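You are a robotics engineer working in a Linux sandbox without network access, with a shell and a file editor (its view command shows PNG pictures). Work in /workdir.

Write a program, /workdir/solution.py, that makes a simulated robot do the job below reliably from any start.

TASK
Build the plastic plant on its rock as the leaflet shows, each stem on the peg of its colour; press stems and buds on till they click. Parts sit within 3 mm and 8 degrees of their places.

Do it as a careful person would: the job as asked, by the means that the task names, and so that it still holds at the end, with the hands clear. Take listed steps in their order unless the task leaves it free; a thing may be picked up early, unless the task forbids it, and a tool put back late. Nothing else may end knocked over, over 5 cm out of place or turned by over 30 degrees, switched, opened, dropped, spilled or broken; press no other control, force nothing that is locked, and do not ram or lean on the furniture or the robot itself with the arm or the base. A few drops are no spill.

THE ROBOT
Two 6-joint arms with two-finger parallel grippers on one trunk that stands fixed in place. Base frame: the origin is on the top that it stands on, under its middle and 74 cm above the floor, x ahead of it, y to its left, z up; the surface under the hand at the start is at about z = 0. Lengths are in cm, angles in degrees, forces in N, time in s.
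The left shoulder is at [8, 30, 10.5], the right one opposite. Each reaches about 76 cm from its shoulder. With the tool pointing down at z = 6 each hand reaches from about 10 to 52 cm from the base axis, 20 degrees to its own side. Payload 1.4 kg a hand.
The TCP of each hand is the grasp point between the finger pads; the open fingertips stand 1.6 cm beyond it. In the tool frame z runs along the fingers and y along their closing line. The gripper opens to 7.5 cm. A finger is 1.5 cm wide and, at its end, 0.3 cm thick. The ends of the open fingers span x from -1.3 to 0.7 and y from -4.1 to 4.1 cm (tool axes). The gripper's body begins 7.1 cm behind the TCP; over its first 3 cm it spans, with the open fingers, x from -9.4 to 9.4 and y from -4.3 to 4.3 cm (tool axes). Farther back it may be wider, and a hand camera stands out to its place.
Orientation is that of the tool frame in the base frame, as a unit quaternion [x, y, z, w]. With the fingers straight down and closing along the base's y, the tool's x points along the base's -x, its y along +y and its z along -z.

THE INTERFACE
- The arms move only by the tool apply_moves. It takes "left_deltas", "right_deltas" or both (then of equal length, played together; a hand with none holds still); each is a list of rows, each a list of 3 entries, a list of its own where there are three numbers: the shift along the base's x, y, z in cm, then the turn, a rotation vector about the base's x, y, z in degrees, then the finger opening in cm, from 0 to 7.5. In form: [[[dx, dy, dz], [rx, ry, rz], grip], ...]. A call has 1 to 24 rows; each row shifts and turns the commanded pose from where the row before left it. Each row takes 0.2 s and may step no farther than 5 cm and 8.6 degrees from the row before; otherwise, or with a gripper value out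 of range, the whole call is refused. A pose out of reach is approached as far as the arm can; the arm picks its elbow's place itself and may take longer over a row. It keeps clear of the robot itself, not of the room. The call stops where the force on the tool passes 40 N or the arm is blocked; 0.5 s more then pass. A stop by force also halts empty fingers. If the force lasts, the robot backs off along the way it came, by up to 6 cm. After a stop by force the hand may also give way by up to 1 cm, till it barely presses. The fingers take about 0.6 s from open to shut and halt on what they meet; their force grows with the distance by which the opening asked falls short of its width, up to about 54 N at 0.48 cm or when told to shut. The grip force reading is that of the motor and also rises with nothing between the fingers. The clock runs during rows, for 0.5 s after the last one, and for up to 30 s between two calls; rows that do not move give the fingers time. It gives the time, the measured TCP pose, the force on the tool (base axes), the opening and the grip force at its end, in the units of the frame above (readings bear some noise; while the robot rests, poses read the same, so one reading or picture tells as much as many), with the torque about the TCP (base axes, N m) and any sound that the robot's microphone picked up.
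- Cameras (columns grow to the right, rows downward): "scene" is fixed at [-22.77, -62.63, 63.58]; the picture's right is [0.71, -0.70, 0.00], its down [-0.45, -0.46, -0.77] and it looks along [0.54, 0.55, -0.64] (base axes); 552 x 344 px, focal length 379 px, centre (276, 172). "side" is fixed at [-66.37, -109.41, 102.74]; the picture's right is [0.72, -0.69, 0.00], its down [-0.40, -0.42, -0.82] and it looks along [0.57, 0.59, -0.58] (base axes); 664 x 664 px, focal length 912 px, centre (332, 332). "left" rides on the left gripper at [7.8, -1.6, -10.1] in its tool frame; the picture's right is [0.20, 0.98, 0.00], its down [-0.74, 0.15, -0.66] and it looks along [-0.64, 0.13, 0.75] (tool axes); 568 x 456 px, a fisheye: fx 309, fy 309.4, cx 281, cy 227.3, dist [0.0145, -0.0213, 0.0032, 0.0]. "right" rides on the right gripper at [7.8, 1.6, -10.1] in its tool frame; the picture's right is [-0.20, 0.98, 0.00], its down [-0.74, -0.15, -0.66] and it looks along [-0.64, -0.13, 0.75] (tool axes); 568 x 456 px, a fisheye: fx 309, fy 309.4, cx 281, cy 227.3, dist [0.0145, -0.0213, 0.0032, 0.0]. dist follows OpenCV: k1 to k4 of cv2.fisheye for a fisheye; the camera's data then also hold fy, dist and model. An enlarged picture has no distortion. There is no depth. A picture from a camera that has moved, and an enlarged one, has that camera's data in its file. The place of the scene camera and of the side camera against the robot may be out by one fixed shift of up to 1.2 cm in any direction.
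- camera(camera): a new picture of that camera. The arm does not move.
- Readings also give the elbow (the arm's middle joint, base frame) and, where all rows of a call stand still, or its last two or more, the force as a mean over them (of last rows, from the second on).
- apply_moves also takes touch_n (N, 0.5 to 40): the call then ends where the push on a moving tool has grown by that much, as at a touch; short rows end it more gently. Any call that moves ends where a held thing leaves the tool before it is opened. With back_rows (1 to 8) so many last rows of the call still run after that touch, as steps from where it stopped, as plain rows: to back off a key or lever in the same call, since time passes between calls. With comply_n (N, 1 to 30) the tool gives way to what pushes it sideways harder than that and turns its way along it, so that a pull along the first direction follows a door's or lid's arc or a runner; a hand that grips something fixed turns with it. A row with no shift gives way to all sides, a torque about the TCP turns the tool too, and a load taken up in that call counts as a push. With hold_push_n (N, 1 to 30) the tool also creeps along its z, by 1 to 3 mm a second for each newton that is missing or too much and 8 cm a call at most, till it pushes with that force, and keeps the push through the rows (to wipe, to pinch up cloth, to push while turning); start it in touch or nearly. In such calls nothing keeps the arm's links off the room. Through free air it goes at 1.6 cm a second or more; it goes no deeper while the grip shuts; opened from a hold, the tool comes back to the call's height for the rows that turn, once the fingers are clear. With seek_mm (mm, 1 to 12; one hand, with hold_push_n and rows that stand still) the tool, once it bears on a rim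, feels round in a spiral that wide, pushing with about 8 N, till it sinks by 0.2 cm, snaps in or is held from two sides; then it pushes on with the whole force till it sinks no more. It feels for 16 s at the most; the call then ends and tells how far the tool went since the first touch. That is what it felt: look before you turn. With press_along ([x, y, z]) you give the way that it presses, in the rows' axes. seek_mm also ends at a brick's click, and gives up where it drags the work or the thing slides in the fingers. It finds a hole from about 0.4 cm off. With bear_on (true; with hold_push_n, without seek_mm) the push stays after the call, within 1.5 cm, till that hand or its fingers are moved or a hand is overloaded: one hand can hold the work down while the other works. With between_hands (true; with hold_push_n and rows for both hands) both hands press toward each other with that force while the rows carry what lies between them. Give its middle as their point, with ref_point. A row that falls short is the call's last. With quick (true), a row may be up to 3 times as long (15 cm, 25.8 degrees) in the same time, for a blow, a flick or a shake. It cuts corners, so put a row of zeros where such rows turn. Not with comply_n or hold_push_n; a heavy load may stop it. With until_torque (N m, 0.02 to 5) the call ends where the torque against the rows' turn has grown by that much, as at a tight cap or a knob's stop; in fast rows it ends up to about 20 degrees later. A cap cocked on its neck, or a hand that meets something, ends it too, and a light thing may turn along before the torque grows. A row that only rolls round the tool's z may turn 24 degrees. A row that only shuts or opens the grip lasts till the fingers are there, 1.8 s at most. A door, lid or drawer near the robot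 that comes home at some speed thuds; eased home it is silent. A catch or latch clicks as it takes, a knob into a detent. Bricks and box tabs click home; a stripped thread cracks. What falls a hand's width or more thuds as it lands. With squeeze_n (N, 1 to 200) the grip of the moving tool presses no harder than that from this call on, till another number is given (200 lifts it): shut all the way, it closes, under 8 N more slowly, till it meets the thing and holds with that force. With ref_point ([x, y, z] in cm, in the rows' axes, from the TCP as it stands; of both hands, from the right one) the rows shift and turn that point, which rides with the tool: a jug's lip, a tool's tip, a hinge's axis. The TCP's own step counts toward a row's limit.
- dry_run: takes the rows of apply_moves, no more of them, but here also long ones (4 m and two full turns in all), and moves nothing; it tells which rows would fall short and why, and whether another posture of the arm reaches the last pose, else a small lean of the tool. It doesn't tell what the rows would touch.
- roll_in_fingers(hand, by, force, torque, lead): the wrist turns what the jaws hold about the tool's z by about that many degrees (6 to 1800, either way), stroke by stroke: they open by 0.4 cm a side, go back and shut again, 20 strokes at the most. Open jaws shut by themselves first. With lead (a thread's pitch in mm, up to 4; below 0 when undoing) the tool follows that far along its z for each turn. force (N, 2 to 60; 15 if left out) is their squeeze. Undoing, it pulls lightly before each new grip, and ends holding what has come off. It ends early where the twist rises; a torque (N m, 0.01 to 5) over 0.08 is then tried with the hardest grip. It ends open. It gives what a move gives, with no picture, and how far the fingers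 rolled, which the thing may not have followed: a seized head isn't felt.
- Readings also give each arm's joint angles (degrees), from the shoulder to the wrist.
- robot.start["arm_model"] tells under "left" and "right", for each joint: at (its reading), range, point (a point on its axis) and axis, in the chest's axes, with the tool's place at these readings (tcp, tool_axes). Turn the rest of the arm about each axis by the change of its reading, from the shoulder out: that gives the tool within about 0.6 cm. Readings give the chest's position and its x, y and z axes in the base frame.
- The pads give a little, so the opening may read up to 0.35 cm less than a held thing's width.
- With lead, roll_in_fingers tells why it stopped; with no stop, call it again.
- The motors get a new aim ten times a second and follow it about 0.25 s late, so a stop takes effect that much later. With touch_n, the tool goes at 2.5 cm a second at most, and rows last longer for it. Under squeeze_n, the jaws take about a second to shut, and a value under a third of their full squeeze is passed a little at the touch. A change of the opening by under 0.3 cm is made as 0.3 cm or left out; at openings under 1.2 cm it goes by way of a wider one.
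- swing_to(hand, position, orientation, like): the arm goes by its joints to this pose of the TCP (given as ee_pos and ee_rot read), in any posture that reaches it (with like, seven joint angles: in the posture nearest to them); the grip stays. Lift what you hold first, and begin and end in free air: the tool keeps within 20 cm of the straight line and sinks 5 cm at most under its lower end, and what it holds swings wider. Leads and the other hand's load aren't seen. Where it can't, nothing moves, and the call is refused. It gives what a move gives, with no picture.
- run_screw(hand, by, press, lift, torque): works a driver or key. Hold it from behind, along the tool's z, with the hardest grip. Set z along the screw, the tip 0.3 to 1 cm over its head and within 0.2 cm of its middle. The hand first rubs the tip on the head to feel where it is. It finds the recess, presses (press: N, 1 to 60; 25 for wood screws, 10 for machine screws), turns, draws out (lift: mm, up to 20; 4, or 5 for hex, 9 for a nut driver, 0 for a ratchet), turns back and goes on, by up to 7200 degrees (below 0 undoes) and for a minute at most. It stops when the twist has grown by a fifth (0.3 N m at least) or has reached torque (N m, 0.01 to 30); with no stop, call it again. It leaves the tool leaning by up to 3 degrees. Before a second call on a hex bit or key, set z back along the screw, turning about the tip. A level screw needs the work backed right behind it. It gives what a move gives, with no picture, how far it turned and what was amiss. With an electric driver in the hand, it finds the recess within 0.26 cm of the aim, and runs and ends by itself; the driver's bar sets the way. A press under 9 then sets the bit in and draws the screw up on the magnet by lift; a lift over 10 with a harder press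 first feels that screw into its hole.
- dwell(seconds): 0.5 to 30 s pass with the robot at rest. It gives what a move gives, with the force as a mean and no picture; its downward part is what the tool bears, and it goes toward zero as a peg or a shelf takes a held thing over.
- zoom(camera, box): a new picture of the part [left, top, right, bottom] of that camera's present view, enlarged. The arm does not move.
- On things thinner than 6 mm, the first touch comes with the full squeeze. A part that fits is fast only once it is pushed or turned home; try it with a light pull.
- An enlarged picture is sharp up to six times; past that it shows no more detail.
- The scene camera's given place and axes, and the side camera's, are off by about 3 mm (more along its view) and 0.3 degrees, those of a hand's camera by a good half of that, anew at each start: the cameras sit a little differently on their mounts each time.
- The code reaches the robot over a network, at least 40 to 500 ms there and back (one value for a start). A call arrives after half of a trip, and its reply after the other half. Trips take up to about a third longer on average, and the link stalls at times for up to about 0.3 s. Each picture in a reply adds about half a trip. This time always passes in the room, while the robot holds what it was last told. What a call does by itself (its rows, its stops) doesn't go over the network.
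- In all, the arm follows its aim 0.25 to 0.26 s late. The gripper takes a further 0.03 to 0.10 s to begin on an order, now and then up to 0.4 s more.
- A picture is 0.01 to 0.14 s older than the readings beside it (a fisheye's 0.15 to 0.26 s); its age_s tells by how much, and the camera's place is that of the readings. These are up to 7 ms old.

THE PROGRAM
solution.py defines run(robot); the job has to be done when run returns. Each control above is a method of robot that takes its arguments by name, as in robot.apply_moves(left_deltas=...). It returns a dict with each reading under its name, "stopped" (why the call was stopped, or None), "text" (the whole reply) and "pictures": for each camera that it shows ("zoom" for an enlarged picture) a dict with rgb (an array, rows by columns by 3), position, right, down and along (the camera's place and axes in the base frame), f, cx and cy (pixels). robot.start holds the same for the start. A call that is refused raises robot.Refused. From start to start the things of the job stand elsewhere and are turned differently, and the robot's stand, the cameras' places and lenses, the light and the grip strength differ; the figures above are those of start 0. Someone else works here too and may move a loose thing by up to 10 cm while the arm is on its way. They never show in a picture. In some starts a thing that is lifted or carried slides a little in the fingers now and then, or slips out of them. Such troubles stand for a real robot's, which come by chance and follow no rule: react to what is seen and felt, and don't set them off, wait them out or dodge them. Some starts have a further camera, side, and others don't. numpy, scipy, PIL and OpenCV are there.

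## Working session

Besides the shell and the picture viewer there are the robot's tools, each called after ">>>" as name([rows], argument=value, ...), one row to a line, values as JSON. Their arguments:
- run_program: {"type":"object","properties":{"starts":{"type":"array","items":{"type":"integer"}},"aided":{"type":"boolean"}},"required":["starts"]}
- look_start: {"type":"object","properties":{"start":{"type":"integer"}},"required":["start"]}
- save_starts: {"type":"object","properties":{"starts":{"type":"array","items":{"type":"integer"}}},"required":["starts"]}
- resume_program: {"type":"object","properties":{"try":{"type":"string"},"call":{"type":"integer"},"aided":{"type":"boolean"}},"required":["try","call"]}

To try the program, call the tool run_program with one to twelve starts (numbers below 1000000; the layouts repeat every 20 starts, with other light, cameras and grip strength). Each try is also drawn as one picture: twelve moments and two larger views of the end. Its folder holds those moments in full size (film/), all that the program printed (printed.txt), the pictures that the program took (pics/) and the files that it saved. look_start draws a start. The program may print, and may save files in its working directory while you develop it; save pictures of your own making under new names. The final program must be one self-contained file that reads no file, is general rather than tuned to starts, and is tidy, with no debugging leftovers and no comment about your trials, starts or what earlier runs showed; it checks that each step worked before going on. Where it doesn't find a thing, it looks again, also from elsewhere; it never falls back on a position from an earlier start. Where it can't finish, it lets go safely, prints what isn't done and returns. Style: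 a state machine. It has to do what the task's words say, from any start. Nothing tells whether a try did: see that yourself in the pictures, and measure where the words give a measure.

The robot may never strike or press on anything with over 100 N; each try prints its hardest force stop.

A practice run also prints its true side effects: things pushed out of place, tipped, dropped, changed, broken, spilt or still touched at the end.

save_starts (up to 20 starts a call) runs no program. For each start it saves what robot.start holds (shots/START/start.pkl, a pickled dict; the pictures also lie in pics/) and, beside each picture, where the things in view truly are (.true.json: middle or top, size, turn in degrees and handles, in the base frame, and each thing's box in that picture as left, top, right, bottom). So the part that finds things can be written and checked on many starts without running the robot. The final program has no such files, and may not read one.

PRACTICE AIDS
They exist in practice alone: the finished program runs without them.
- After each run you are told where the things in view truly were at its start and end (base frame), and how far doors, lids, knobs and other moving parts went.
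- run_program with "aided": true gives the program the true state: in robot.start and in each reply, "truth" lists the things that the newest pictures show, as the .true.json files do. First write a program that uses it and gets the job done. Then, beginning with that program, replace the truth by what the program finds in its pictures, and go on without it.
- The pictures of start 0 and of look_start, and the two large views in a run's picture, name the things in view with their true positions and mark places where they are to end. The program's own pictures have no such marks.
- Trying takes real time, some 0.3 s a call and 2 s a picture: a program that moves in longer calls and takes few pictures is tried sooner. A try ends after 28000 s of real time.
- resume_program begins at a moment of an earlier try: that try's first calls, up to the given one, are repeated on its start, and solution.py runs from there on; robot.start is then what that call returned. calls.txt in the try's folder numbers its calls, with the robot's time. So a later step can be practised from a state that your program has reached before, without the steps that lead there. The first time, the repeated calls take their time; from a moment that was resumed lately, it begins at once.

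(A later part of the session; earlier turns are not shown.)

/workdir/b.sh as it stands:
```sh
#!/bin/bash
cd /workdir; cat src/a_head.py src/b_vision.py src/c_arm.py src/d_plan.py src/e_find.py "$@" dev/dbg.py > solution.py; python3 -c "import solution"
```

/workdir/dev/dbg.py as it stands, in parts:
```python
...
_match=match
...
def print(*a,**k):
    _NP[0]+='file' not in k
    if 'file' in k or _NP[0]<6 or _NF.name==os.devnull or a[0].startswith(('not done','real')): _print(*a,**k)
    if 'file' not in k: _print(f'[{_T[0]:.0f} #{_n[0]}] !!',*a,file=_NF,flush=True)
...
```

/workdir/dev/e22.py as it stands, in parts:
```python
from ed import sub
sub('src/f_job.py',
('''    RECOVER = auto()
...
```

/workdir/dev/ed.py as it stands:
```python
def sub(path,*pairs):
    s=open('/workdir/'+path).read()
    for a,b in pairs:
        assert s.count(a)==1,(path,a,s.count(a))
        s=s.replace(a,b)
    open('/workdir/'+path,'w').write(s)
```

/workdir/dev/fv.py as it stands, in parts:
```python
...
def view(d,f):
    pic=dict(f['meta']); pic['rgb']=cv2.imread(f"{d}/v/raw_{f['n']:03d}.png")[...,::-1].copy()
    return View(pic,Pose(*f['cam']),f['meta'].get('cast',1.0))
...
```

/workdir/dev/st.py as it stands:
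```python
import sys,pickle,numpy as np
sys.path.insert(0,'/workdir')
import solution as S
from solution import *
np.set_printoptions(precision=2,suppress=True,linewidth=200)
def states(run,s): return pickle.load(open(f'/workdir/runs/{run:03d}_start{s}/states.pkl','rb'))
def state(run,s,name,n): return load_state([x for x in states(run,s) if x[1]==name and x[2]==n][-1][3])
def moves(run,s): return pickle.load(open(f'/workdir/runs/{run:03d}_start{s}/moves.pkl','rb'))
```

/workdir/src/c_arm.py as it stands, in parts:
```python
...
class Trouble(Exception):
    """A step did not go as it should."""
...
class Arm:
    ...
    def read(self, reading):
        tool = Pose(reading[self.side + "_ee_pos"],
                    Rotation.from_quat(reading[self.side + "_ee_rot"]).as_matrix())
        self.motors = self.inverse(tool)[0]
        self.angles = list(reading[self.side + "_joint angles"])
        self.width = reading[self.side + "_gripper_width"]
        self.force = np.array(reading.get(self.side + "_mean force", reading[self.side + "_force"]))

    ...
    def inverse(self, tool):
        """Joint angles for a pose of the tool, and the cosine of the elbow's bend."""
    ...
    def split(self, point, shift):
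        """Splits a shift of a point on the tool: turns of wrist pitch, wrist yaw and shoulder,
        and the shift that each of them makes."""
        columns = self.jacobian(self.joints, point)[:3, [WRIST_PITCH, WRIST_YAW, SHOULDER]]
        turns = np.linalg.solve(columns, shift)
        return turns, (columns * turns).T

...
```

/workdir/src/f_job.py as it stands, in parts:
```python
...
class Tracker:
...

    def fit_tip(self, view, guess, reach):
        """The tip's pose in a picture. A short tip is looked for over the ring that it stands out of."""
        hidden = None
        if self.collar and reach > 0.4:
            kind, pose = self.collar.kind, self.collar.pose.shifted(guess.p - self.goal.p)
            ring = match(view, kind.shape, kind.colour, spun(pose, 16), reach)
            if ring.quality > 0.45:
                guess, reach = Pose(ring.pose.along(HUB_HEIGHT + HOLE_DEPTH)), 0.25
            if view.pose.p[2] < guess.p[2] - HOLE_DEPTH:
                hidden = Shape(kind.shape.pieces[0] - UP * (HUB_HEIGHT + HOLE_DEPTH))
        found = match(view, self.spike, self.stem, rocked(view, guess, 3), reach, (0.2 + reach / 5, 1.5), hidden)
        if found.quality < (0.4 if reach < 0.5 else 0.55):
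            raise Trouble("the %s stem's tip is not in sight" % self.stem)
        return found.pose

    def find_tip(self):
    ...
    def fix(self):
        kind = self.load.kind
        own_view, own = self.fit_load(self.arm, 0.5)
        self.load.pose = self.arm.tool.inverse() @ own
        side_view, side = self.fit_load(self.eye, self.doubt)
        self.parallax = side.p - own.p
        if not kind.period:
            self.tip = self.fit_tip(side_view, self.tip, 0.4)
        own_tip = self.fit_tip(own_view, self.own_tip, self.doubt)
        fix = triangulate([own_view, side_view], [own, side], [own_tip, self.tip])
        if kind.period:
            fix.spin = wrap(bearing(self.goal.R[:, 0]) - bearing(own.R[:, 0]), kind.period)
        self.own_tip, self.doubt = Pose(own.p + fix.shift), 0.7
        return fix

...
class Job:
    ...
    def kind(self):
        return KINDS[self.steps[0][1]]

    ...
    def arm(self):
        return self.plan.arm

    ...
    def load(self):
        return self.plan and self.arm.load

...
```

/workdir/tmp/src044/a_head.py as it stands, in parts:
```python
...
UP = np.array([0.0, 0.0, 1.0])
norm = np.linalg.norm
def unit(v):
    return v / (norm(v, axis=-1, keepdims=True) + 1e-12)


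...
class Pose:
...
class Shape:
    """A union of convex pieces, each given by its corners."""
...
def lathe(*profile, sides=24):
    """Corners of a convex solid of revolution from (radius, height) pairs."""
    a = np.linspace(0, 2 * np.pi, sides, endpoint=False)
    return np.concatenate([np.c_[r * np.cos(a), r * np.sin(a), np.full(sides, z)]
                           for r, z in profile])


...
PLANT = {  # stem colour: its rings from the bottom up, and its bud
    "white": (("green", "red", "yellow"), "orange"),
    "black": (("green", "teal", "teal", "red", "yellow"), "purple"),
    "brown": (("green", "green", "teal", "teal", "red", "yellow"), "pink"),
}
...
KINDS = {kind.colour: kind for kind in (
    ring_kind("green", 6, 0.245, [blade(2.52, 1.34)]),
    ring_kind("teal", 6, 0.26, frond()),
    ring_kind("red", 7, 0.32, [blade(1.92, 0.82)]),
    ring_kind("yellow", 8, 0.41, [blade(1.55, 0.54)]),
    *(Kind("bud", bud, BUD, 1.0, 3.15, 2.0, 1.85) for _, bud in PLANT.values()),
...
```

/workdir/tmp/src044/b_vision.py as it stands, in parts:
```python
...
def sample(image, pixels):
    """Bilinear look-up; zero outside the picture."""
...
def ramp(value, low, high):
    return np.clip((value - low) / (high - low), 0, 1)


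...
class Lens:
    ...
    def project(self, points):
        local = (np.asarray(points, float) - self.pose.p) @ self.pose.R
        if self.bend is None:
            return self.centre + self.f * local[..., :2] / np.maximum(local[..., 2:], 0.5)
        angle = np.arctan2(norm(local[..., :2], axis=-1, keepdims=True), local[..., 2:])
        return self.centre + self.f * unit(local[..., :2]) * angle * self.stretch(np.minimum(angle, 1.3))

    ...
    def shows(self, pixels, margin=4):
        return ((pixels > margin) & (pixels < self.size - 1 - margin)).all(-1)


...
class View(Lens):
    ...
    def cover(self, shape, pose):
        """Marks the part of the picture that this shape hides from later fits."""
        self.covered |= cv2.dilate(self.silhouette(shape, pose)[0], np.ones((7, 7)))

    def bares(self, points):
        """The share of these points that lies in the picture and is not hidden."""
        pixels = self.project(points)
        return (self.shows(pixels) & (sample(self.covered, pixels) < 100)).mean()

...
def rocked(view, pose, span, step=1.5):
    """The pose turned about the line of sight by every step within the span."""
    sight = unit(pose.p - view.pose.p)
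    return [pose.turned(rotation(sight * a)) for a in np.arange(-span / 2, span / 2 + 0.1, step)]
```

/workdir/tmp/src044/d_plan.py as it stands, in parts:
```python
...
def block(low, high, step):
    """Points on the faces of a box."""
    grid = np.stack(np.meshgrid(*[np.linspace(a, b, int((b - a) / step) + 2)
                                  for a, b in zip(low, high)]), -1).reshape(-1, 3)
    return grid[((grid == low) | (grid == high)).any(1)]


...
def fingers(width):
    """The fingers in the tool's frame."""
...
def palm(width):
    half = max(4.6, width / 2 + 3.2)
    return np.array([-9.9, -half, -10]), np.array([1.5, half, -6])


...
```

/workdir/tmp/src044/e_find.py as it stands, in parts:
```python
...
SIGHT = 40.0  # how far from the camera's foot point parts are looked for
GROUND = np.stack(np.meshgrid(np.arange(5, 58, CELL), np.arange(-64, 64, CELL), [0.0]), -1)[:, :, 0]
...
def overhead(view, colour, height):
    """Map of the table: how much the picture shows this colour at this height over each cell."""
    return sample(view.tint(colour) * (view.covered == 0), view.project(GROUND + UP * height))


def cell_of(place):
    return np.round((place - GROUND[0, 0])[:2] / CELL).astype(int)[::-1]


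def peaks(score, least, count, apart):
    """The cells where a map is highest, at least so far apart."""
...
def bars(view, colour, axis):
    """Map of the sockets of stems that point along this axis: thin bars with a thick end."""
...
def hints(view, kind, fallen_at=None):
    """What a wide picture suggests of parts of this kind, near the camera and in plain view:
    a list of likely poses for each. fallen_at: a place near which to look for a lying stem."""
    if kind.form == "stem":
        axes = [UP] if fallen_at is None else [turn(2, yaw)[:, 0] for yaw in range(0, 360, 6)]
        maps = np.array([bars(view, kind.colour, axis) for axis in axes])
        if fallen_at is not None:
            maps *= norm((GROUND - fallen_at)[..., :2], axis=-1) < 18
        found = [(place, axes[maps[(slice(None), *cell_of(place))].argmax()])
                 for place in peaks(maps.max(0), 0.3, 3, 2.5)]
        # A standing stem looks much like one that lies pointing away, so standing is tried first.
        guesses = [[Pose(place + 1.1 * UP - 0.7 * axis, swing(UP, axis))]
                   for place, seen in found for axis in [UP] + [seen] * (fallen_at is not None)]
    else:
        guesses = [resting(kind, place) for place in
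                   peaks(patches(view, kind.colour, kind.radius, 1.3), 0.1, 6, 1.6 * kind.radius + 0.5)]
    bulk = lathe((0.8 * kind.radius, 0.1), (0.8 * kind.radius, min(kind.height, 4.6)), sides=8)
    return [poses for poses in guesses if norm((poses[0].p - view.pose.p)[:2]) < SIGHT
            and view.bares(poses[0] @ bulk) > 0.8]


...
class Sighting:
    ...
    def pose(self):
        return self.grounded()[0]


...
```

View /workdir/tmp/m.png

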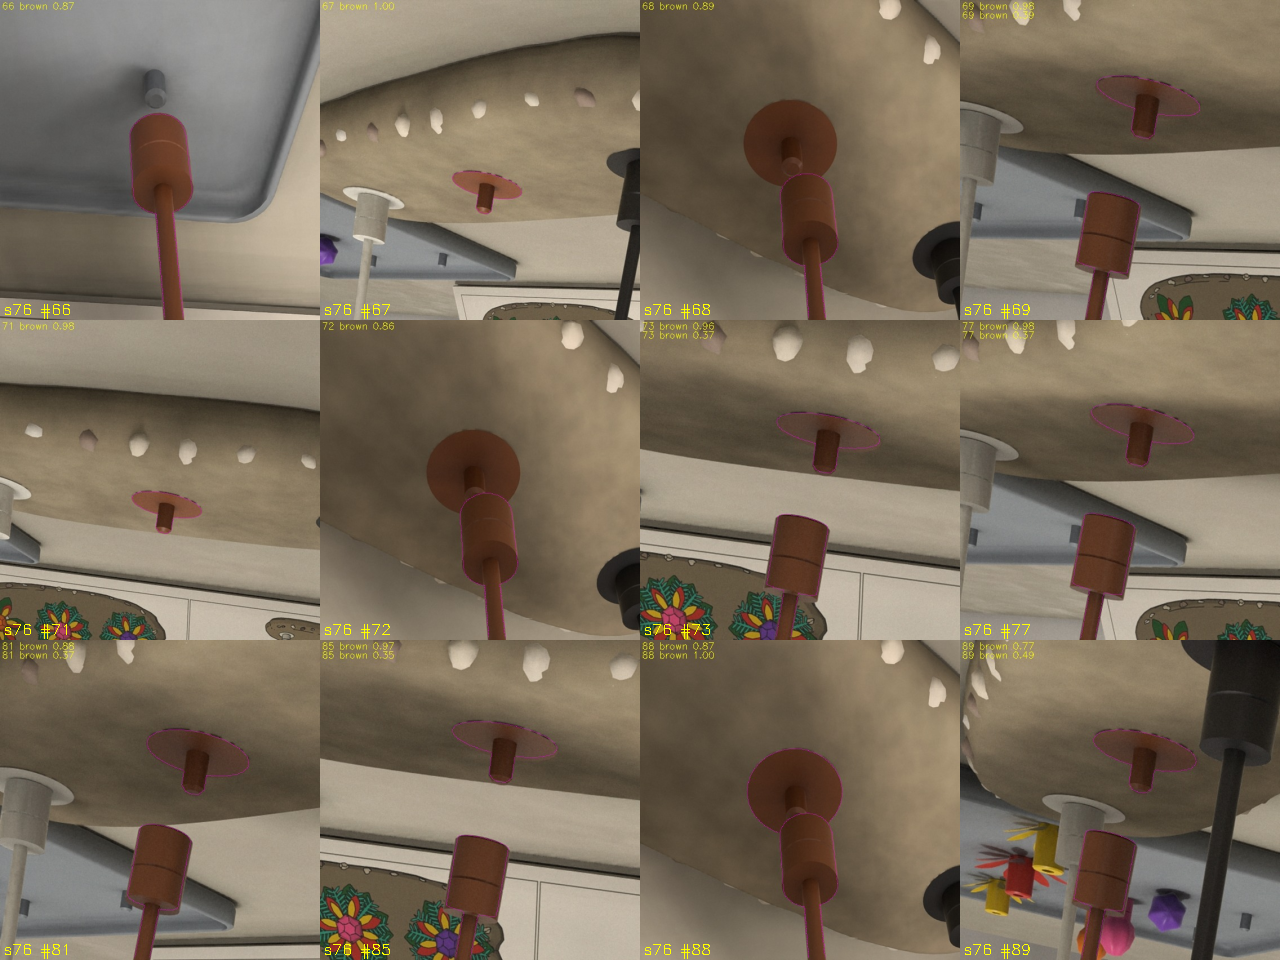

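```bash
cd /workdir/dev; cat fv.py; cat > q12.py <<'EOF'
from fv import *
V=pickle.load(open('/workdir/runs/044_start61/views.pkl','rb'))
P=np.array([46.2,-31.9,1.3]); tiles=[]
for v in V:
    if v['meta'].get('model')=='fisheye' and v['n']<357:
        w=view(44,61,v['n']); u=w.project(P); d=norm((P-w.pose.p)[:2])
        if w.shows(u) and d<45:
            b=bars(w,'white',UP); c=cell_of(P); r=b[c[0]-10:c[0]+10,c[1]-10:c[1]+10]; o=overhead(w,'white',1.1)[c[0]-8:c[0]+8,c[1]-8:c[1]+8]
            print(v['n'],u.round(),round(d),'bar %.2f'%r.max(),'tint %.2f'%o.max(),[(p[:2].round(),round(float(b[tuple(cell_of(p))]),2)) for p in peaks(b,0.3,6,2.5)])
            if v['n']<80 or v['n']>320:
                im=cv2.imread(f'/workdir/runs/044_start61/v/raw_{v["n"]:03d}.png'); im=cv2.copyMakeBorder(im,80,80,80,80,0); x,y=u.astype(int)+80
                t=cv2.resize(im[y-40:y+80,x-60:x+60],(320,320),interpolation=cv2.INTER_CUBIC); cv2.putText(t,str(v['n']),(4,16),0,.6,(0,255,255),1); tiles.append(t)
tiles+=[tiles[0]*0]*(-len(tiles)%4)
cv2.imwrite('/workdir/tmp/m.png',np.vstack([np.hstack(tiles[i:i+4]) for i in range(0,len(tiles),4)]))
EOF
python3 q12.py | cut -c1-260
```

```text
from st import *
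import glob,cv2
S.View.__init__=S._vinit
def view(d,f):
    pic=dict(f['meta']); pic['rgb']=cv2.imread(f"{d}/v/raw_{f['n']:03d}.png")[...,::-1].copy()
    return View(pic,Pose(*f['cam']),f['meta'].get('cast',1.0))
def refit(v,f):
    shape=Shape(*f['pieces']) if f['pieces'] is not None else KINDS[f['colour']].shape
    return S._match(v,shape,f['colour'],[Pose(*g) for g in f['guesses']],f['reach'],f['spread'],Shape(*f['hidden']) if f['hidden'] else None)
def fits(pat):
    for d in sorted(glob.glob('/workdir/runs/'+pat)):
        for f in pickle.load(open(d+'/fits.pkl','rb')): yield d,fTraceback (most recent call last):
  File "/workdir/dev/q12.py", line 6, in <module>
    w=view(44,61,v['n']); u=w.project(P); d=norm((P-w.pose.p)[:2])
TypeError: view() takes 2 positional arguments but 3 were given
```

View /workdir/tmp/m.png

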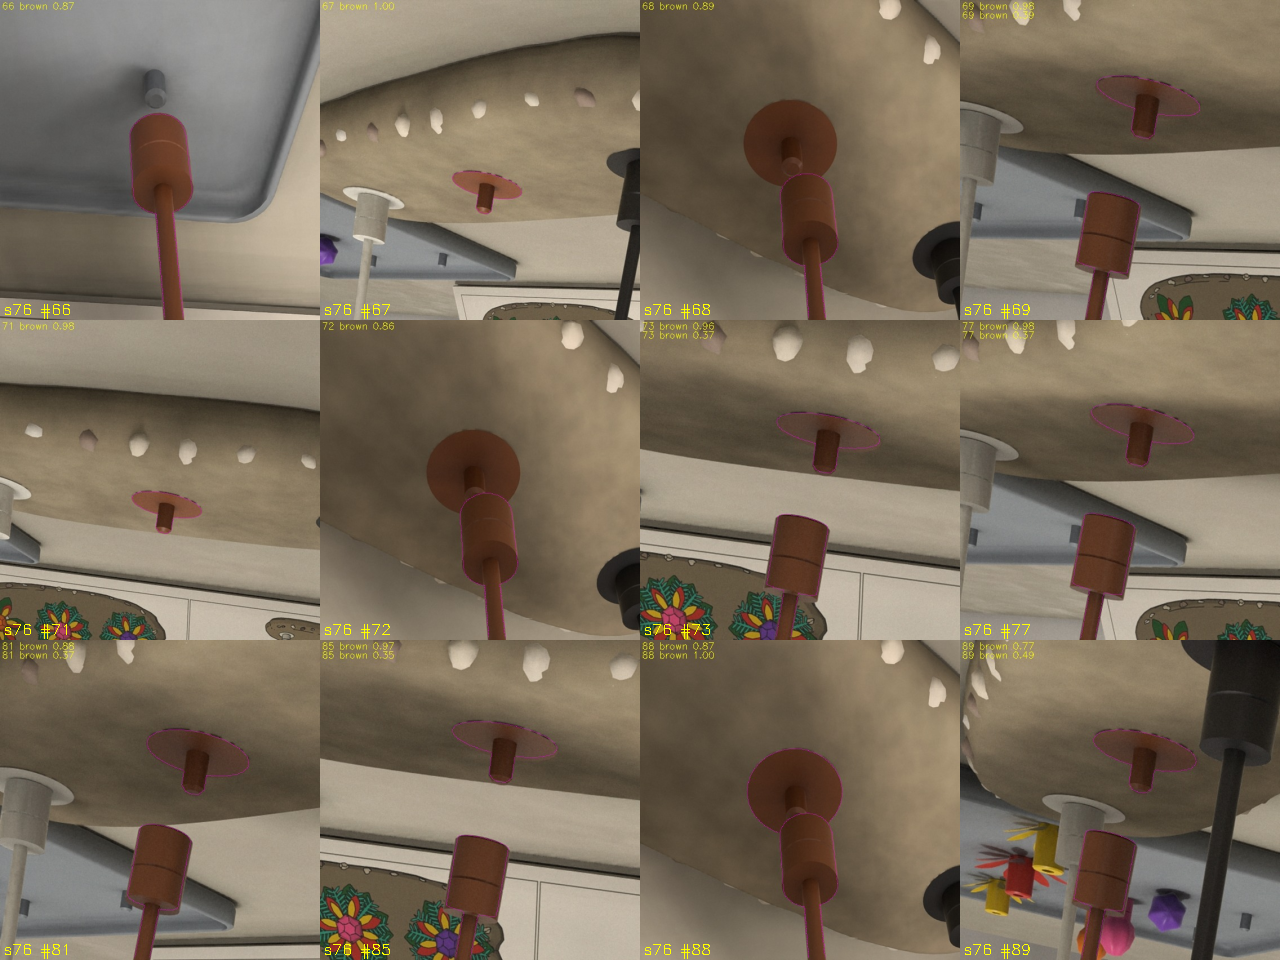

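```bash
cd /workdir/dev; sed -i "s|view(44,61,v\['n'\])|view('/workdir/runs/044_start61',v)|" q12.py; python3 q12.py | cut -c1-300
```

```text
12 [ 38. 128.] 34 bar 0.24 tint 1.00 [(array([52., -4.]), 0.86), (array([55., -2.]), 0.57), (array([52.,  1.]), 0.53), (array([56.,  3.]), 0.5), (array([ 8., 34.]), 0.46), (array([ 55., -25.]), 0.44)]
26 [ 86. 153.] 34 bar 0.36 tint 1.00 [(array([38.,  4.]), 0.95), (array([40.,  6.]), 0.74), (array([ 55., -24.]), 0.67), (array([42.,  8.]), 0.64), (array([ 26., -30.]), 0.63), (array([27.,  4.]), 0.43)]
39 [278. 144.] 27 bar 0.25 tint 1.00 [(array([ 52., -22.]), 0.62), (array([ 54., -14.]), 0.57), (array([53.,  1.]), 0.45), (array([ 50., -23.]), 0.41), (array([ 53., -29.]), 0.41)]
48 [420. 310.] 31 bar 0.10 tint 0.95 [(array([ 35., -34.]), 1.0), (array([ 18., -19.]), 0.78), (array([ 53., -13.]), 0.76), (array([ 32., -34.]), 0.74), (array([ 44., -36.]), 0.6), (array([ 28., -33.]), 0.57)]
50 [509.  51.] 30 bar 0.67 tint 1.00 [(array([ 47., -31.]), 0.67), (array([ 32., -39.]), 0.38)]
55 [ 75. 280.] 36 bar 0.53 tint 1.00 [(array([ 11., -26.]), 1.0), (array([ 18., -12.]), 1.0), (array([28.,  1.]), 0.86), (array([ 20., -10.]), 0.83), (array([22., -6.]), 0.79), (array([ 32., -24.]), 0.74)]
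70 [132.  41.] 26 bar 0.44 tint 1.00 [(array([ 55., -13.]), 0.71), (array([ 54., -23.]), 0.71), (array([55.,  2.]), 0.56), (array([ 48., -32.]), 0.44), (array([36.,  6.]), 0.43), (array([ 54., -28.]), 0.42)]
89 [ 44. 127.] 34 bar 0.46 tint 1.00 [(array([40., 16.]), 0.66), (array([ 30., -19.]), 0.62), (array([34.,  8.]), 0.53), (array([ 51., -22.]), 0.52), (array([ 54., -23.]), 0.51), (array([42., 18.]), 0.46)]
103 [281. 143.] 27 bar 0.27 tint 1.00 [(array([ 53., -28.]), 0.65), (array([ 51., -23.]), 0.58), (array([ 54., -12.]), 0.58), (array([ 57., -28.]), 0.55), (array([54.,  2.]), 0.43), (array([ 22., -45.]), 0.38)]
113 [419. 303.] 31 bar 0.00 tint 0.00 [(array([ 17., -22.]), 1.0), (array([ 31., -34.]), 0.92), (array([ 18., -20.]), 0.88), (array([ 22., -46.]), 0.76), (array([ 28., -33.]), 0.71), (array([ 53., -12.]), 0.7)]
118 [508.  51.] 30 bar 0.62 tint 1.00 [(array([ 47., -30.]), 0.62), (array([ 32., -38.]), 0.52)]
122 [ 71. 276.] 36 bar 0.57 tint 1.00 [(array([ 10., -24.]), 1.0), (array([ 18., -12.]), 1.0), (array([ 52., -28.]), 0.88), (array([25., -3.]), 0.86), (array([29.,  2.]), 0.84), (array([23., -6.]), 0.84)]
139 [135.  42.] 26 bar 0.43 tint 1.00 [(array([ 55., -23.]), 0.74), (array([ 54., -12.]), 0.74), (array([54.,  2.]), 0.65), (array([ 48., -32.]), 0.43), (array([34.,  6.]), 0.43), (array([ 52., -23.]), 0.33)]
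160 [ 40. 130.] 34 bar 0.49 tint 1.00 [(array([54., -2.]), 0.79), (array([57., -1.]), 0.65), (array([54.,  3.]), 0.49), (array([40., 16.]), 0.49), (array([ 47., -32.]), 0.49), (array([37., 12.]), 0.47)]
173 [280. 143.] 27 bar 0.33 tint 1.00 [(array([ 51., -23.]), 0.66), (array([ 54., -12.]), 0.64), (array([ 53., -28.]), 0.54), (array([ 22., -45.]), 0.53), (array([54.,  2.]), 0.43), (array([ 48., -31.]), 0.33)]
183 [418. 303.] 31 bar 0.00 tint 0.00 [(array([ 18., -22.]), 1.0), (array([ 31., -34.]), 0.88), (array([ 18., -19.]), 0.76), (array([ 22., -45.]), 0.71), (array([ 34., -34.]), 0.66), (array([ 37., -35.]), 0.65)]
187 [507.  51.] 30 bar 0.63 tint 1.00 [(array([ 47., -30.]), 0.63), (array([ 32., -38.]), 0.6)]
191 [ 67. 279.] 36 bar 0.40 tint 1.00 [(array([ 10., -24.]), 1.0), (array([ 18., -12.]), 0.85), (array([28.,  2.]), 0.82), (array([24., -3.]), 0.79), (array([ 20., -10.]), 0.76), (array([23., -5.]), 0.71)]
204 [133.  38.] 26 bar 0.41 tint 1.00 [(array([ 54., -23.]), 0.75), (array([ 54., -12.]), 0.75), (array([54.,  2.]), 0.55), (array([35.,  6.]), 0.43), (array([ 47., -31.]), 0.41), (array([ 54., -28.]), 0.36)]
227 [ 41. 130.] 34 bar 0.42 tint 1.00 [(array([ 26., -21.]), 0.59), (array([40., 17.]), 0.57), (array([ 54., -23.]), 0.52), (array([55., -2.]), 0.47), (array([ 52., -23.]), 0.46), (array([ 9., 43.]), 0.43)]
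238 [279. 143.] 27 bar 0.33 tint 1.00 [(array([ 54., -13.]), 0.62), (array([ 53., -28.]), 0.45), (array([54.,  2.]), 0.43), (array([ 22., -45.]), 0.42), (array([ 51., -24.]), 0.36), (array([ 47., -31.]), 0.33)]
248 [418. 301.] 31 bar 0.00 tint 0.00 [(array([ 18., -22.]), 1.0), (array([ 31., -34.]), 0.9), (array([ 53., -12.]), 0.71), (array([ 22., -46.]), 0.67), (array([ 28., -33.]), 0.63), (array([ 51., -22.]), 0.63)]
253 [511.  52.] 30 bar 0.33 tint 1.00 [(array([ 32., -39.]), 0.44), (array([ 47., -31.]), 0.33)]
257 [ 69. 274.] 36 bar 0.44 tint 1.00 [(array([ 10., -24.]), 1.0), (array([ 18., -11.]), 0.99), (array([23., -5.]), 0.95), (array([26., -2.]), 0.86), (array([21., -8.]), 0.79), (array([ 12., -26.]), 0.71)]
272 [133.  36.] 26 bar 0.42 tint 1.00 [(array([ 54., -23.]), 0.77), (array([ 54., -12.]), 0.74), (array([54.,  2.]), 0.47), (array([35.,  6.]), 0.43), (array([ 47., -32.]), 0.42), (array([ 54., -28.]), 0.4)]
295 [ 42. 130.] 34 bar 0.39 tint 1.00 [(array([40., 16.]), 0.57), (array([ 54., -23.]), 0.54), (array([ 30., -19.]), 0.5), (array([37., 12.]), 0.47), (array([56., -9.]), 0.43), (array([56., -2.]), 0.4)]
307 [279. 144.] 27 bar 0.33 tint 1.00 [(array([ 53., -28.]), 0.63), (array([ 54., -12.]), 0.63), (array([54.,  2.]), 0.5), (array([ 22., -45.]), 0.36), (array([ 53., -23.]), 0.34), (array([ 47., -31.]), 0.33)]
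314 [419. 301.] 31 bar 0.00 tint 0.00 [(array([ 18., -22.]), 1.0), (array([ 30., -34.]), 0.87), (array([ 44., -24.]), 0.82), (array([ 32., -34.]), 0.8), (array([ 18., -20.]), 0.74), (array([ 53., -12.]), 0.61)]
318 [510.  54.] 30 bar 0.56 tint 1.00 [(array([ 48., -30.]), 0.56), (array([ 32., -38.]), 0.56)]
333 [ 39. 129.] 34 bar 0.45 tint 1.00 [(array([42.,  7.]), 0.95), (array([50.,  4.]), 0.56), (array([ 26., -21.]), 0.53), (array([48.,  2.]), 0.52), (array([ 48., -32.]), 0.45), (array([ 54., -23.]), 0.45)]
344 [280. 144.] 27 bar 0.29 tint 1.00 [(array([ 54., -13.]), 0.59), (array([54.,  2.]), 0.51), (array([ 22., -45.]), 0.49), (array([ 57., -42.]), 0.43), (array([ 51., -23.]), 0.4), (array([ 54., -41.]), 0.32)]
353 [420. 300.] 31 bar 0.45 tint 1.00 [(array([ 18., -23.]), 1.0), (array([ 26., -37.]), 0.76), (array([ 18., -20.]), 0.73), (array([ 53., -12.]), 0.57), (array([ 49., -30.]), 0.48), (array([ 41., -32.]), 0.46)]
```

View /workdir/tmp/m.png

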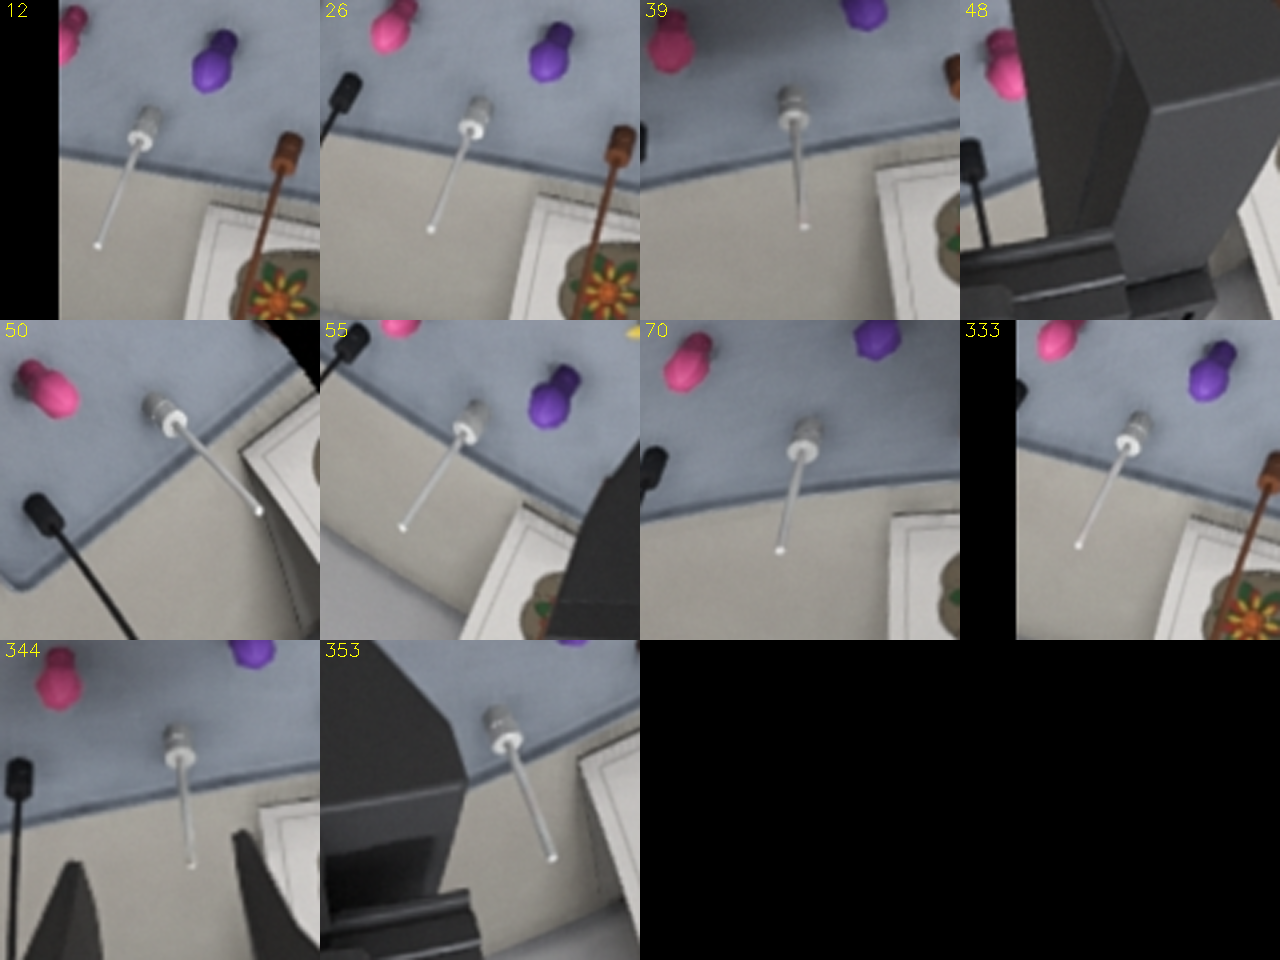

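```bash
cd /workdir/dev; cat > q13.py <<'EOF'
from fv import *
import re,time
def data():
    for d in sorted(glob.glob('/workdir/runs/04[14]*')+glob.glob('/workdir/runs/03[17]*')):
        L=open(d+'/log.txt').read(); n0=int(re.search(r'#(\d+)\] CHOOSE',L)[1])
        P={c:np.array([float(x) for x in re.findall(r'APPROACH %s %s \w+ \[(.*?)\]'%(c,c),L)[-1 if '044_start61' in d else 0].split()]) for c in PLANT if 'APPROACH %s %s'%(c,c) in L}
        for v in pickle.load(open(d+'/views.pkl','rb')):
            if v['meta'].get('model')=='fisheye' and v['n']<=n0:
                w=view(d,v); arm=Pose(*v['cam']); side=1 if arm.p[1]<0 else -1
                mount=Pose([7.8,1.6*side,-10.1],np.array([unit(np.array(x)) for x in([-.2*side,.98,0],[-.74,-.15*side,-.66],[-.64,-.13*side,.75])]).T); tool=arm@mount.inverse()
                w.cover(fingers(7.5),tool); w.cover(Shape(block(*palm(7.5),3.0)),tool)
                yield d,v['n'],w,P
def bars2(view,colour,axis,mode):
    def bar(points, half, signed):
        across = unit(np.cross(points - view.pose.p, axis)) * half
        middle = sample(view.log, view.project(points))
        left, right = (middle - sample(view.log, view.project(points + s * across)) for s in (1, -1))
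        if signed: left, right = np.maximum(left, 0), np.maximum(right, 0)
        return ramp(np.sqrt(np.maximum(0, (left * right).sum(-1))), 0.04, 0.22)
    score, sockets = cv2.erode(overhead(view, colour, 1.1), np.ones((3, 3))), GROUND + 1.1 * UP
    W=colour=='white'
    M=[lambda p: bar(p+axis*mode[0],1.2,W), lambda p: np.mean([bar(p + axis * d, mode[2],W and mode[1]) for d in np.linspace(1.9, 6.2, 7)], 0)]
    for measure in M:
        seen = score > 0.25
        if seen.any(): score[seen] *= measure(sockets[seen])
    return score
if __name__=='__main__':
  modes=[(0,1,.55),(1.0,1,.55),(1.0,0,.55),(1.0,1,.45),(0,0,.55)]; R={m:[] for m in modes+['fit']}; Q=[]
  for d,n,w,P in data():
    c='white'; k=KINDS[c]; p=P[c]; bulk=lathe((.56,.1),(.56,4.6),sides=8)
    if norm((p-w.pose.p)[:2])>36 or w.bares(Pose(p)@lathe((2.5,0),(2.5,8)))<1: continue
    for m in modes:
        b=bars2(w,c,UP,m); pk=[x for x in peaks(b,.2,20,2.5) if norm((x-w.pose.p)[:2])<SIGHT and w.bares(Pose(x+.4*UP)@bulk)>.8]
        r=[i for i,x in enumerate(pk) if norm((x-p)[:2])<3.5]; R[m].append(r[0] if r else 99)
        if m==modes[1]:
            f=[S._match(w,k.shape,c,rocked(w,Pose(x+.4*UP),6,3),.8,(1,2),tries=1) for x in pk[:10]]; o=np.argsort([-x.quality for x in f])
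            r=[i for i,x in enumerate(o) if norm((pk[x]-p)[:2])<3.5]; R['fit'].append(r[0] if r else 99); Q.append((f[o[r[0]]].quality if r else 0,max([0]+[f[x].quality for x in o if norm((pk[x]-p)[:2])>3.5])))
  for m in R: r=np.array(R[m]); print(m,len(r),[(t,round(float((r<t).mean()),2)) for t in(1,2,3,5,10)])
  print(np.percentile(Q,[5,25,50,75,95],axis=0).T)
EOF
time python3 q13.py
```

```text
(0, 1, 0.55) 78 [(1, 0.77), (2, 0.88), (3, 0.95), (5, 0.96), (10, 0.96)]
(1.0, 1, 0.55) 78 [(1, 0.77), (2, 0.88), (3, 0.91), (5, 0.95), (10, 0.96)]
(1.0, 0, 0.55) 78 [(1, 0.62), (2, 0.78), (3, 0.86), (5, 0.92), (10, 0.96)]
(1.0, 1, 0.45) 78 [(1, 0.81), (2, 0.87), (3, 0.96), (5, 0.96), (10, 0.96)]
(0, 0, 0.55) 78 [(1, 0.6), (2, 0.81), (3, 0.88), (5, 0.95), (10, 0.96)]
fit 78 [(1, 0.9), (2, 0.95), (3, 0.96), (5, 0.96), (10, 0.96)]
[[0.94 0.98 0.99 1.   1.  ]
 [0.66 0.9  0.94 0.97 1.  ]]
real	0m49.214s
user	0m45.015s
sys	0m4.202s
```

```bash
cd /workdir/dev; cat > q14.py <<'EOF'
from q13 import *
modes=[(0,1,.55),(1.0,1,.55),(1.0,0,.55),(1.0,1,.45),(.8,1,.45),(1.0,0,.45)]; R={m:[] for m in modes}
for d,n,w,P in data():
    c='white'; k=KINDS[c]; p=P[c]; bulk=lathe((.56,.1),(.56,4.6),sides=8)
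    if norm((p-w.pose.p)[:2])>38 or w.bares(Pose(p)@lathe((1.5,0),(1.5,6)))<1: continue
    o=[]
    for m in modes:
        b=bars2(w,c,UP,m); pk=[x for x in peaks(b,.2,20,2.5) if norm((x-w.pose.p)[:2])<SIGHT and w.bares(Pose(x+.4*UP)@bulk)>.8]
        r=[i for i,x in enumerate(pk) if norm((x-p)[:2])<4.5]; R[m].append(r[0] if r else 99); o.append((r[0],round(float(b[tuple(cell_of(pk[r[0]]))]),2)) if r else None)
    if any(x is None or x[0]>2 for x in o): print(d[-11:],n,o)
for m in R: r=np.array(R[m]); print(m,len(r),[(t,round(float((r<t).mean()),2)) for t in(1,2,3,5,10)])
EOF
time python3 q14.py
```

```text
031_start48 9 [(0, 0.51), (1, 0.46), (2, 0.46), (0, 0.42), (0, 0.42), (3, 0.42)]
037_start40 34 [(2, 0.66), (2, 0.66), (3, 0.66), (2, 0.72), (2, 0.72), (1, 0.72)]
037_start46 14 [None, None, (1, 0.41), (1, 0.28), (0, 0.28), (2, 0.37)]
037_start47 31 [(2, 0.58), (3, 0.57), (5, 0.57), (2, 0.59), (2, 0.61), (4, 0.61)]
041_start66 14 [(0, 0.33), None, (0, 0.48), (0, 0.35), (0, 0.47), (0, 0.46)]
041_start67 31 [(1, 0.66), (1, 0.69), (3, 0.69), (1, 0.69), (1, 0.69), (2, 0.69)]
044_start61 12 [(2, 0.32), (3, 0.33), None, (2, 0.3), (2, 0.3), (6, 0.3)]
044_start61 26 [(2, 0.36), (6, 0.36), (9, 0.36), (2, 0.37), (2, 0.37), (5, 0.37)]
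044_start61 39 [(3, 0.25), None, (5, 0.49), None, None, (4, 0.49)]
044_start61 70 [(2, 0.44), (3, 0.48), (4, 0.48), (2, 0.45), (2, 0.45), (3, 0.56)]
044_start65 12 [(2, 0.39), (1, 0.43), (4, 0.43), (0, 0.44), (0, 0.44), (2, 0.44)]
044_start73 36 [(0, 0.67), (0, 0.57), (4, 0.57), (0, 0.57), (1, 0.38), (1, 0.57)]
(0, 1, 0.55) 85 [(1, 0.78), (2, 0.89), (3, 0.98), (5, 0.99), (10, 0.99)]
(1.0, 1, 0.55) 85 [(1, 0.75), (2, 0.91), (3, 0.92), (5, 0.95), (10, 0.96)]
(1.0, 0, 0.55) 85 [(1, 0.6), (2, 0.81), (3, 0.89), (5, 0.95), (10, 0.99)]
(1.0, 1, 0.45) 85 [(1, 0.82), (2, 0.92), (3, 0.99), (5, 0.99), (10, 0.99)]
(0.8, 1, 0.45) 85 [(1, 0.82), (2, 0.92), (3, 0.99), (5, 0.99), (10, 0.99)]
(1.0, 0, 0.45) 85 [(1, 0.69), (2, 0.87), (3, 0.93), (5, 0.98), (10, 1.0)]
real	0m28.521s
user	0m27.709s
sys	0m1.499s
```

```bash
cd /workdir; cat > dev/e23.py <<'EOF'
from ed import sub
sub('src/e_find.py',
('''peaks(maps.max(0), 0.3, 3, 2.5)]''','''peaks(maps.max(0), 0.27, 12, 2.5)]'''),
('''0.1, 6, 1.6 * kind.radius + 0.5)]''','''0.1, 10, 1.6 * kind.radius + 0.5)]'''),
('''    return [poses for poses in guesses if norm((poses[0].p - view.pose.p)[:2]) < SIGHT
            and view.bares(poses[0] @ bulk) > 0.8]
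''','''    return [poses for poses in guesses if norm((poses[0].p - view.pose.p)[:2]) < SIGHT
            and view.bares(poses[0] @ bulk) > 0.8][:6]
'''))
sub('src/f_job.py',
('''    def fit_tip(self, view, guess, reach):
        """The tip's pose in a picture. A short tip is looked for over the ring that it stands out of."""
''','''    def fit_tip(self, view, guess, reach, known=False):
        """The tip's pose in a picture. A short tip is looked for over the ring that it stands out of.

        known: whether the guess comes from this very camera posture, so that it stands if the tip is in shadow.
        """
'''),
('''        if found.quality < (0.4 if reach < 0.5 else 0.55):
            raise Trouble("the %s stem's tip is not in sight" % self.stem)
        return found.pose
''','''        if found.quality > (0.4 if reach < 0.5 else 0.55):
            return found.pose
        if not known:
            raise Trouble("the %s stem's tip is not in sight" % self.stem)
        return guess
'''),
('''self.fit_tip(side_view, self.tip, 0.4)''','''self.fit_tip(side_view, self.tip, 0.4, known=True)'''))
EOF
cd dev; python3 e23.py; cd ..; ./b.sh src/f_job.py; grep -B12 -A36 'spun 5' runs/044_start65/log.txt | cut -c1-130;  grep -B7 -A10 'askew' runs/044_start6[38]/log.txt | cut -c26-150; grep -B4 -A16 'held thing' runs/044_start68/log.txt | cut -c1-130 | tail -20
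```

```text
[796 #154] load 0.88 [-0.02  0.06 -0.06] turn 1 1.19
[796 #154] CARRY
[810 #155] ALIGN
[810 #157] align 0 [-0.26 -0.03 -1.29] [-1.2 -0.4  0.5] miss 0.36 gap 1.24
[816 #159] align 1 [ 0.02  0.   -0.55] [-1.9 -1.8  0.9] miss 0.04 gap 0.54
[816 #159] INSERT
[820 #160] insert 0 0.58 [-1.7  1.8 -2.4]
[820 #160] SLIDE
[823 #160] slid 4.1 [ 0.3 -0.8 -0.3]
[825 #160] RELEASE
[837 #161] check 0.81 [-0.24  0.22  0.19] spin -5
[837 #161] CONFIRM
[837 #161] !! spun 5
[837 #161] APPROACH black teal left [33.03 -1.3   5.53] pitch 58 
[846 #162] check 0.84 [-0.46  0.05  0.11] spin 1
[846 #162] GRASP
[856 #162] TWIST
[857 #162] twist 4.217601589328979 [-1.4  0.6 -0.8]
[862 #162] twist 1.4210854715202004e-14 [-0.4  1.1 -0.3]
[862 #162] RELEASE
[873 #163] check 0.82 [-0.13  0.3   0.18] spin -6
[873 #163] CONFIRM
[873 #163] !! spun 6
[873 #163] APPROACH black teal left [33.03 -1.3   5.53] pitch 58 
[883 #164] check 0.82 [-0.38  0.05  0.11] spin 1
[883 #164] GRASP
[894 #164] TWIST
[896 #164] twist 4.847987572420436 [-0.1  0.5  1.2]
[900 #164] twist 0.0 [-1.1  0.1 -0.7]
[900 #164] RELEASE
[912 #165] check 0.82 [-0.04  0.3   0.16] spin -4
[912 #165] CONFIRM
[912 #165] !! spun 4
[912 #165] APPROACH black teal left [33.03 -1.3   5.53] pitch 58 
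[921 #166] check 0.82 [-0.35  0.09  0.11] spin 1
[921 #166] GRASP
[930 #166] TWIST
[932 #166] twist 3.632496482032707 [-0.1 -1.2 -1.2]
[936 #166] twist 0.0 [ 0.9 -0.4 -0.7]
[936 #166] RELEASE
[948 #167] check 0.83 [-0.1   0.33  0.21] spin -3
[948 #167] CONFIRM
[948 #167] CHOOSE
[948 #167] call 533
[948 #167] APPROACH black teal left [27.1  16.46  0.4 ] pitch 22 
[956 #168] GRASP
[967 #169] load 0.90 [-0.06  0.07 -0.  ] turn 1 1.2
[967 #169] CARRY
[984 #170] ALIGN
[1258 #197] call 691
[1258 #197] APPROACH black yellow right [ 34.37 -29.99   0.41] pitch 30 
[1266 #198] GRASP
[1277 #199] load 0.91 [ 0.14 -0.07 -0.14] turn 1 1.23
[1277 #199] CARRY
[1294 #200] ALIGN
[1294 #202] align 0 [ 0.74 -0.41 -0.72] [  1.4  -0.3 -10.6] miss 0.84 gap 0.72
[1294 #202] !! align: the part sits askew in the fingers
[1294 #202] RECOVER
[1309 #203] load 0.93 [-0.21  0.06  0.16] turn 2 1.18
[1309 #203] CARRY
[1327 #204] ALIGN
[1327 #206] align 0 [ 0.71 -0.54 -0.91] [ 1.2 -0.8 -1.1] miss 0.90 gap 0.91
[1331 #208] align 1 [ 0.11  0.09 -1.  ] [ 0.3  0.4 -0.5] miss 0.06 gap 1.00
[1331 #208] INSERT
[1335 #209] insert 0 0.62 [-1.  -0.2 -1.3]
[1335 #209] SLIDE
[1337 #209] RELEASE

[1174 #179] call 587
[1174 #179] APPROACH black red left [ 26.56 -14.53   0.4 ] pitch 22 
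[1193 #180] GRASP
[1206 #181] load 0.95 [ 0.07 -0.05 -0.02] turn 1 1.22
[1206 #181] CARRY
[1232 #182] ALIGN
[1232 #184] align 0 [ 0.09 -0.22 -1.47] [-0.1 -0.6 16.2] miss 0.12 gap 1.47
[1232 #184] !! align: the part sits askew in the fingers
[1232 #184] RECOVER
[1247 #185] load 0.98 [ 0.    0.   -0.01] turn 1 1.16
[1247 #185] CARRY
[1265 #186] ALIGN
[1265 #188] align 0 [ 0.05 -0.13 -1.92] [ 0.1 -0.3  0.4] miss 0.17 gap 1.89
[1273 #190] align 1 [ 0.07 -0.15 -0.9 ] [0.9 1.1 0.5] miss 0.08 gap 0.90
[1294 #192] align 2 [ 0.15 -0.09 -0.54] [0.6 0.1 0.8] miss 0.13 gap 0.54
[1299 #194] align 3 [ 0.07 -0.02 -0.59] [0.8 0.4 0.9] miss 0.03 gap 0.59
[1299 #194] INSERT
[1303 #195] insert 0 0.77 [-0.2  0.5  0.6]
[779 #120] APPROACH black teal left [44.68 26.93  0.4 ] pitch 22 
[787 #121] GRASP
[800 #121]    >> stopped in row 8 (left hand): the held thing left the tool; the commanded pose is now the measured one ['stopped 
[800 #121] !! grasp: the arm was stopped: stopped in row 8 (left hand): the held thing left the tool; the commanded pose is now th
[800 #121] RECOVER
[804 #121] SURVEY
[868 #141] CHOOSE
[868 #141] call 442
[868 #141] APPROACH black teal left [44.52 26.8   0.4 ] pitch 22 
[882 #142] GRASP
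[894 #143] load 0.89 [-0.03  0.09 -0.04] turn 2 1.16
[894 #143] CARRY
[911 #144] ALIGN
[911 #146] align 0 [-0.1  -0.12 -0.79] [-0.1 -1.   2. ] miss 0.18 gap 0.77
[919 #148] align 1 [ 0.08 -0.1  -0.81] [ 0.  -1.5  2.3] miss 0.04 gap 0.81
[919 #148] INSERT
[923 #149] insert 0 0.63 [-0.6  0.5 -0.3]
[923 #149] SLIDE
[926 #149] slid 2.3 [ 0.3 -0.7  0.6]
[929 #149] RELEASE
```

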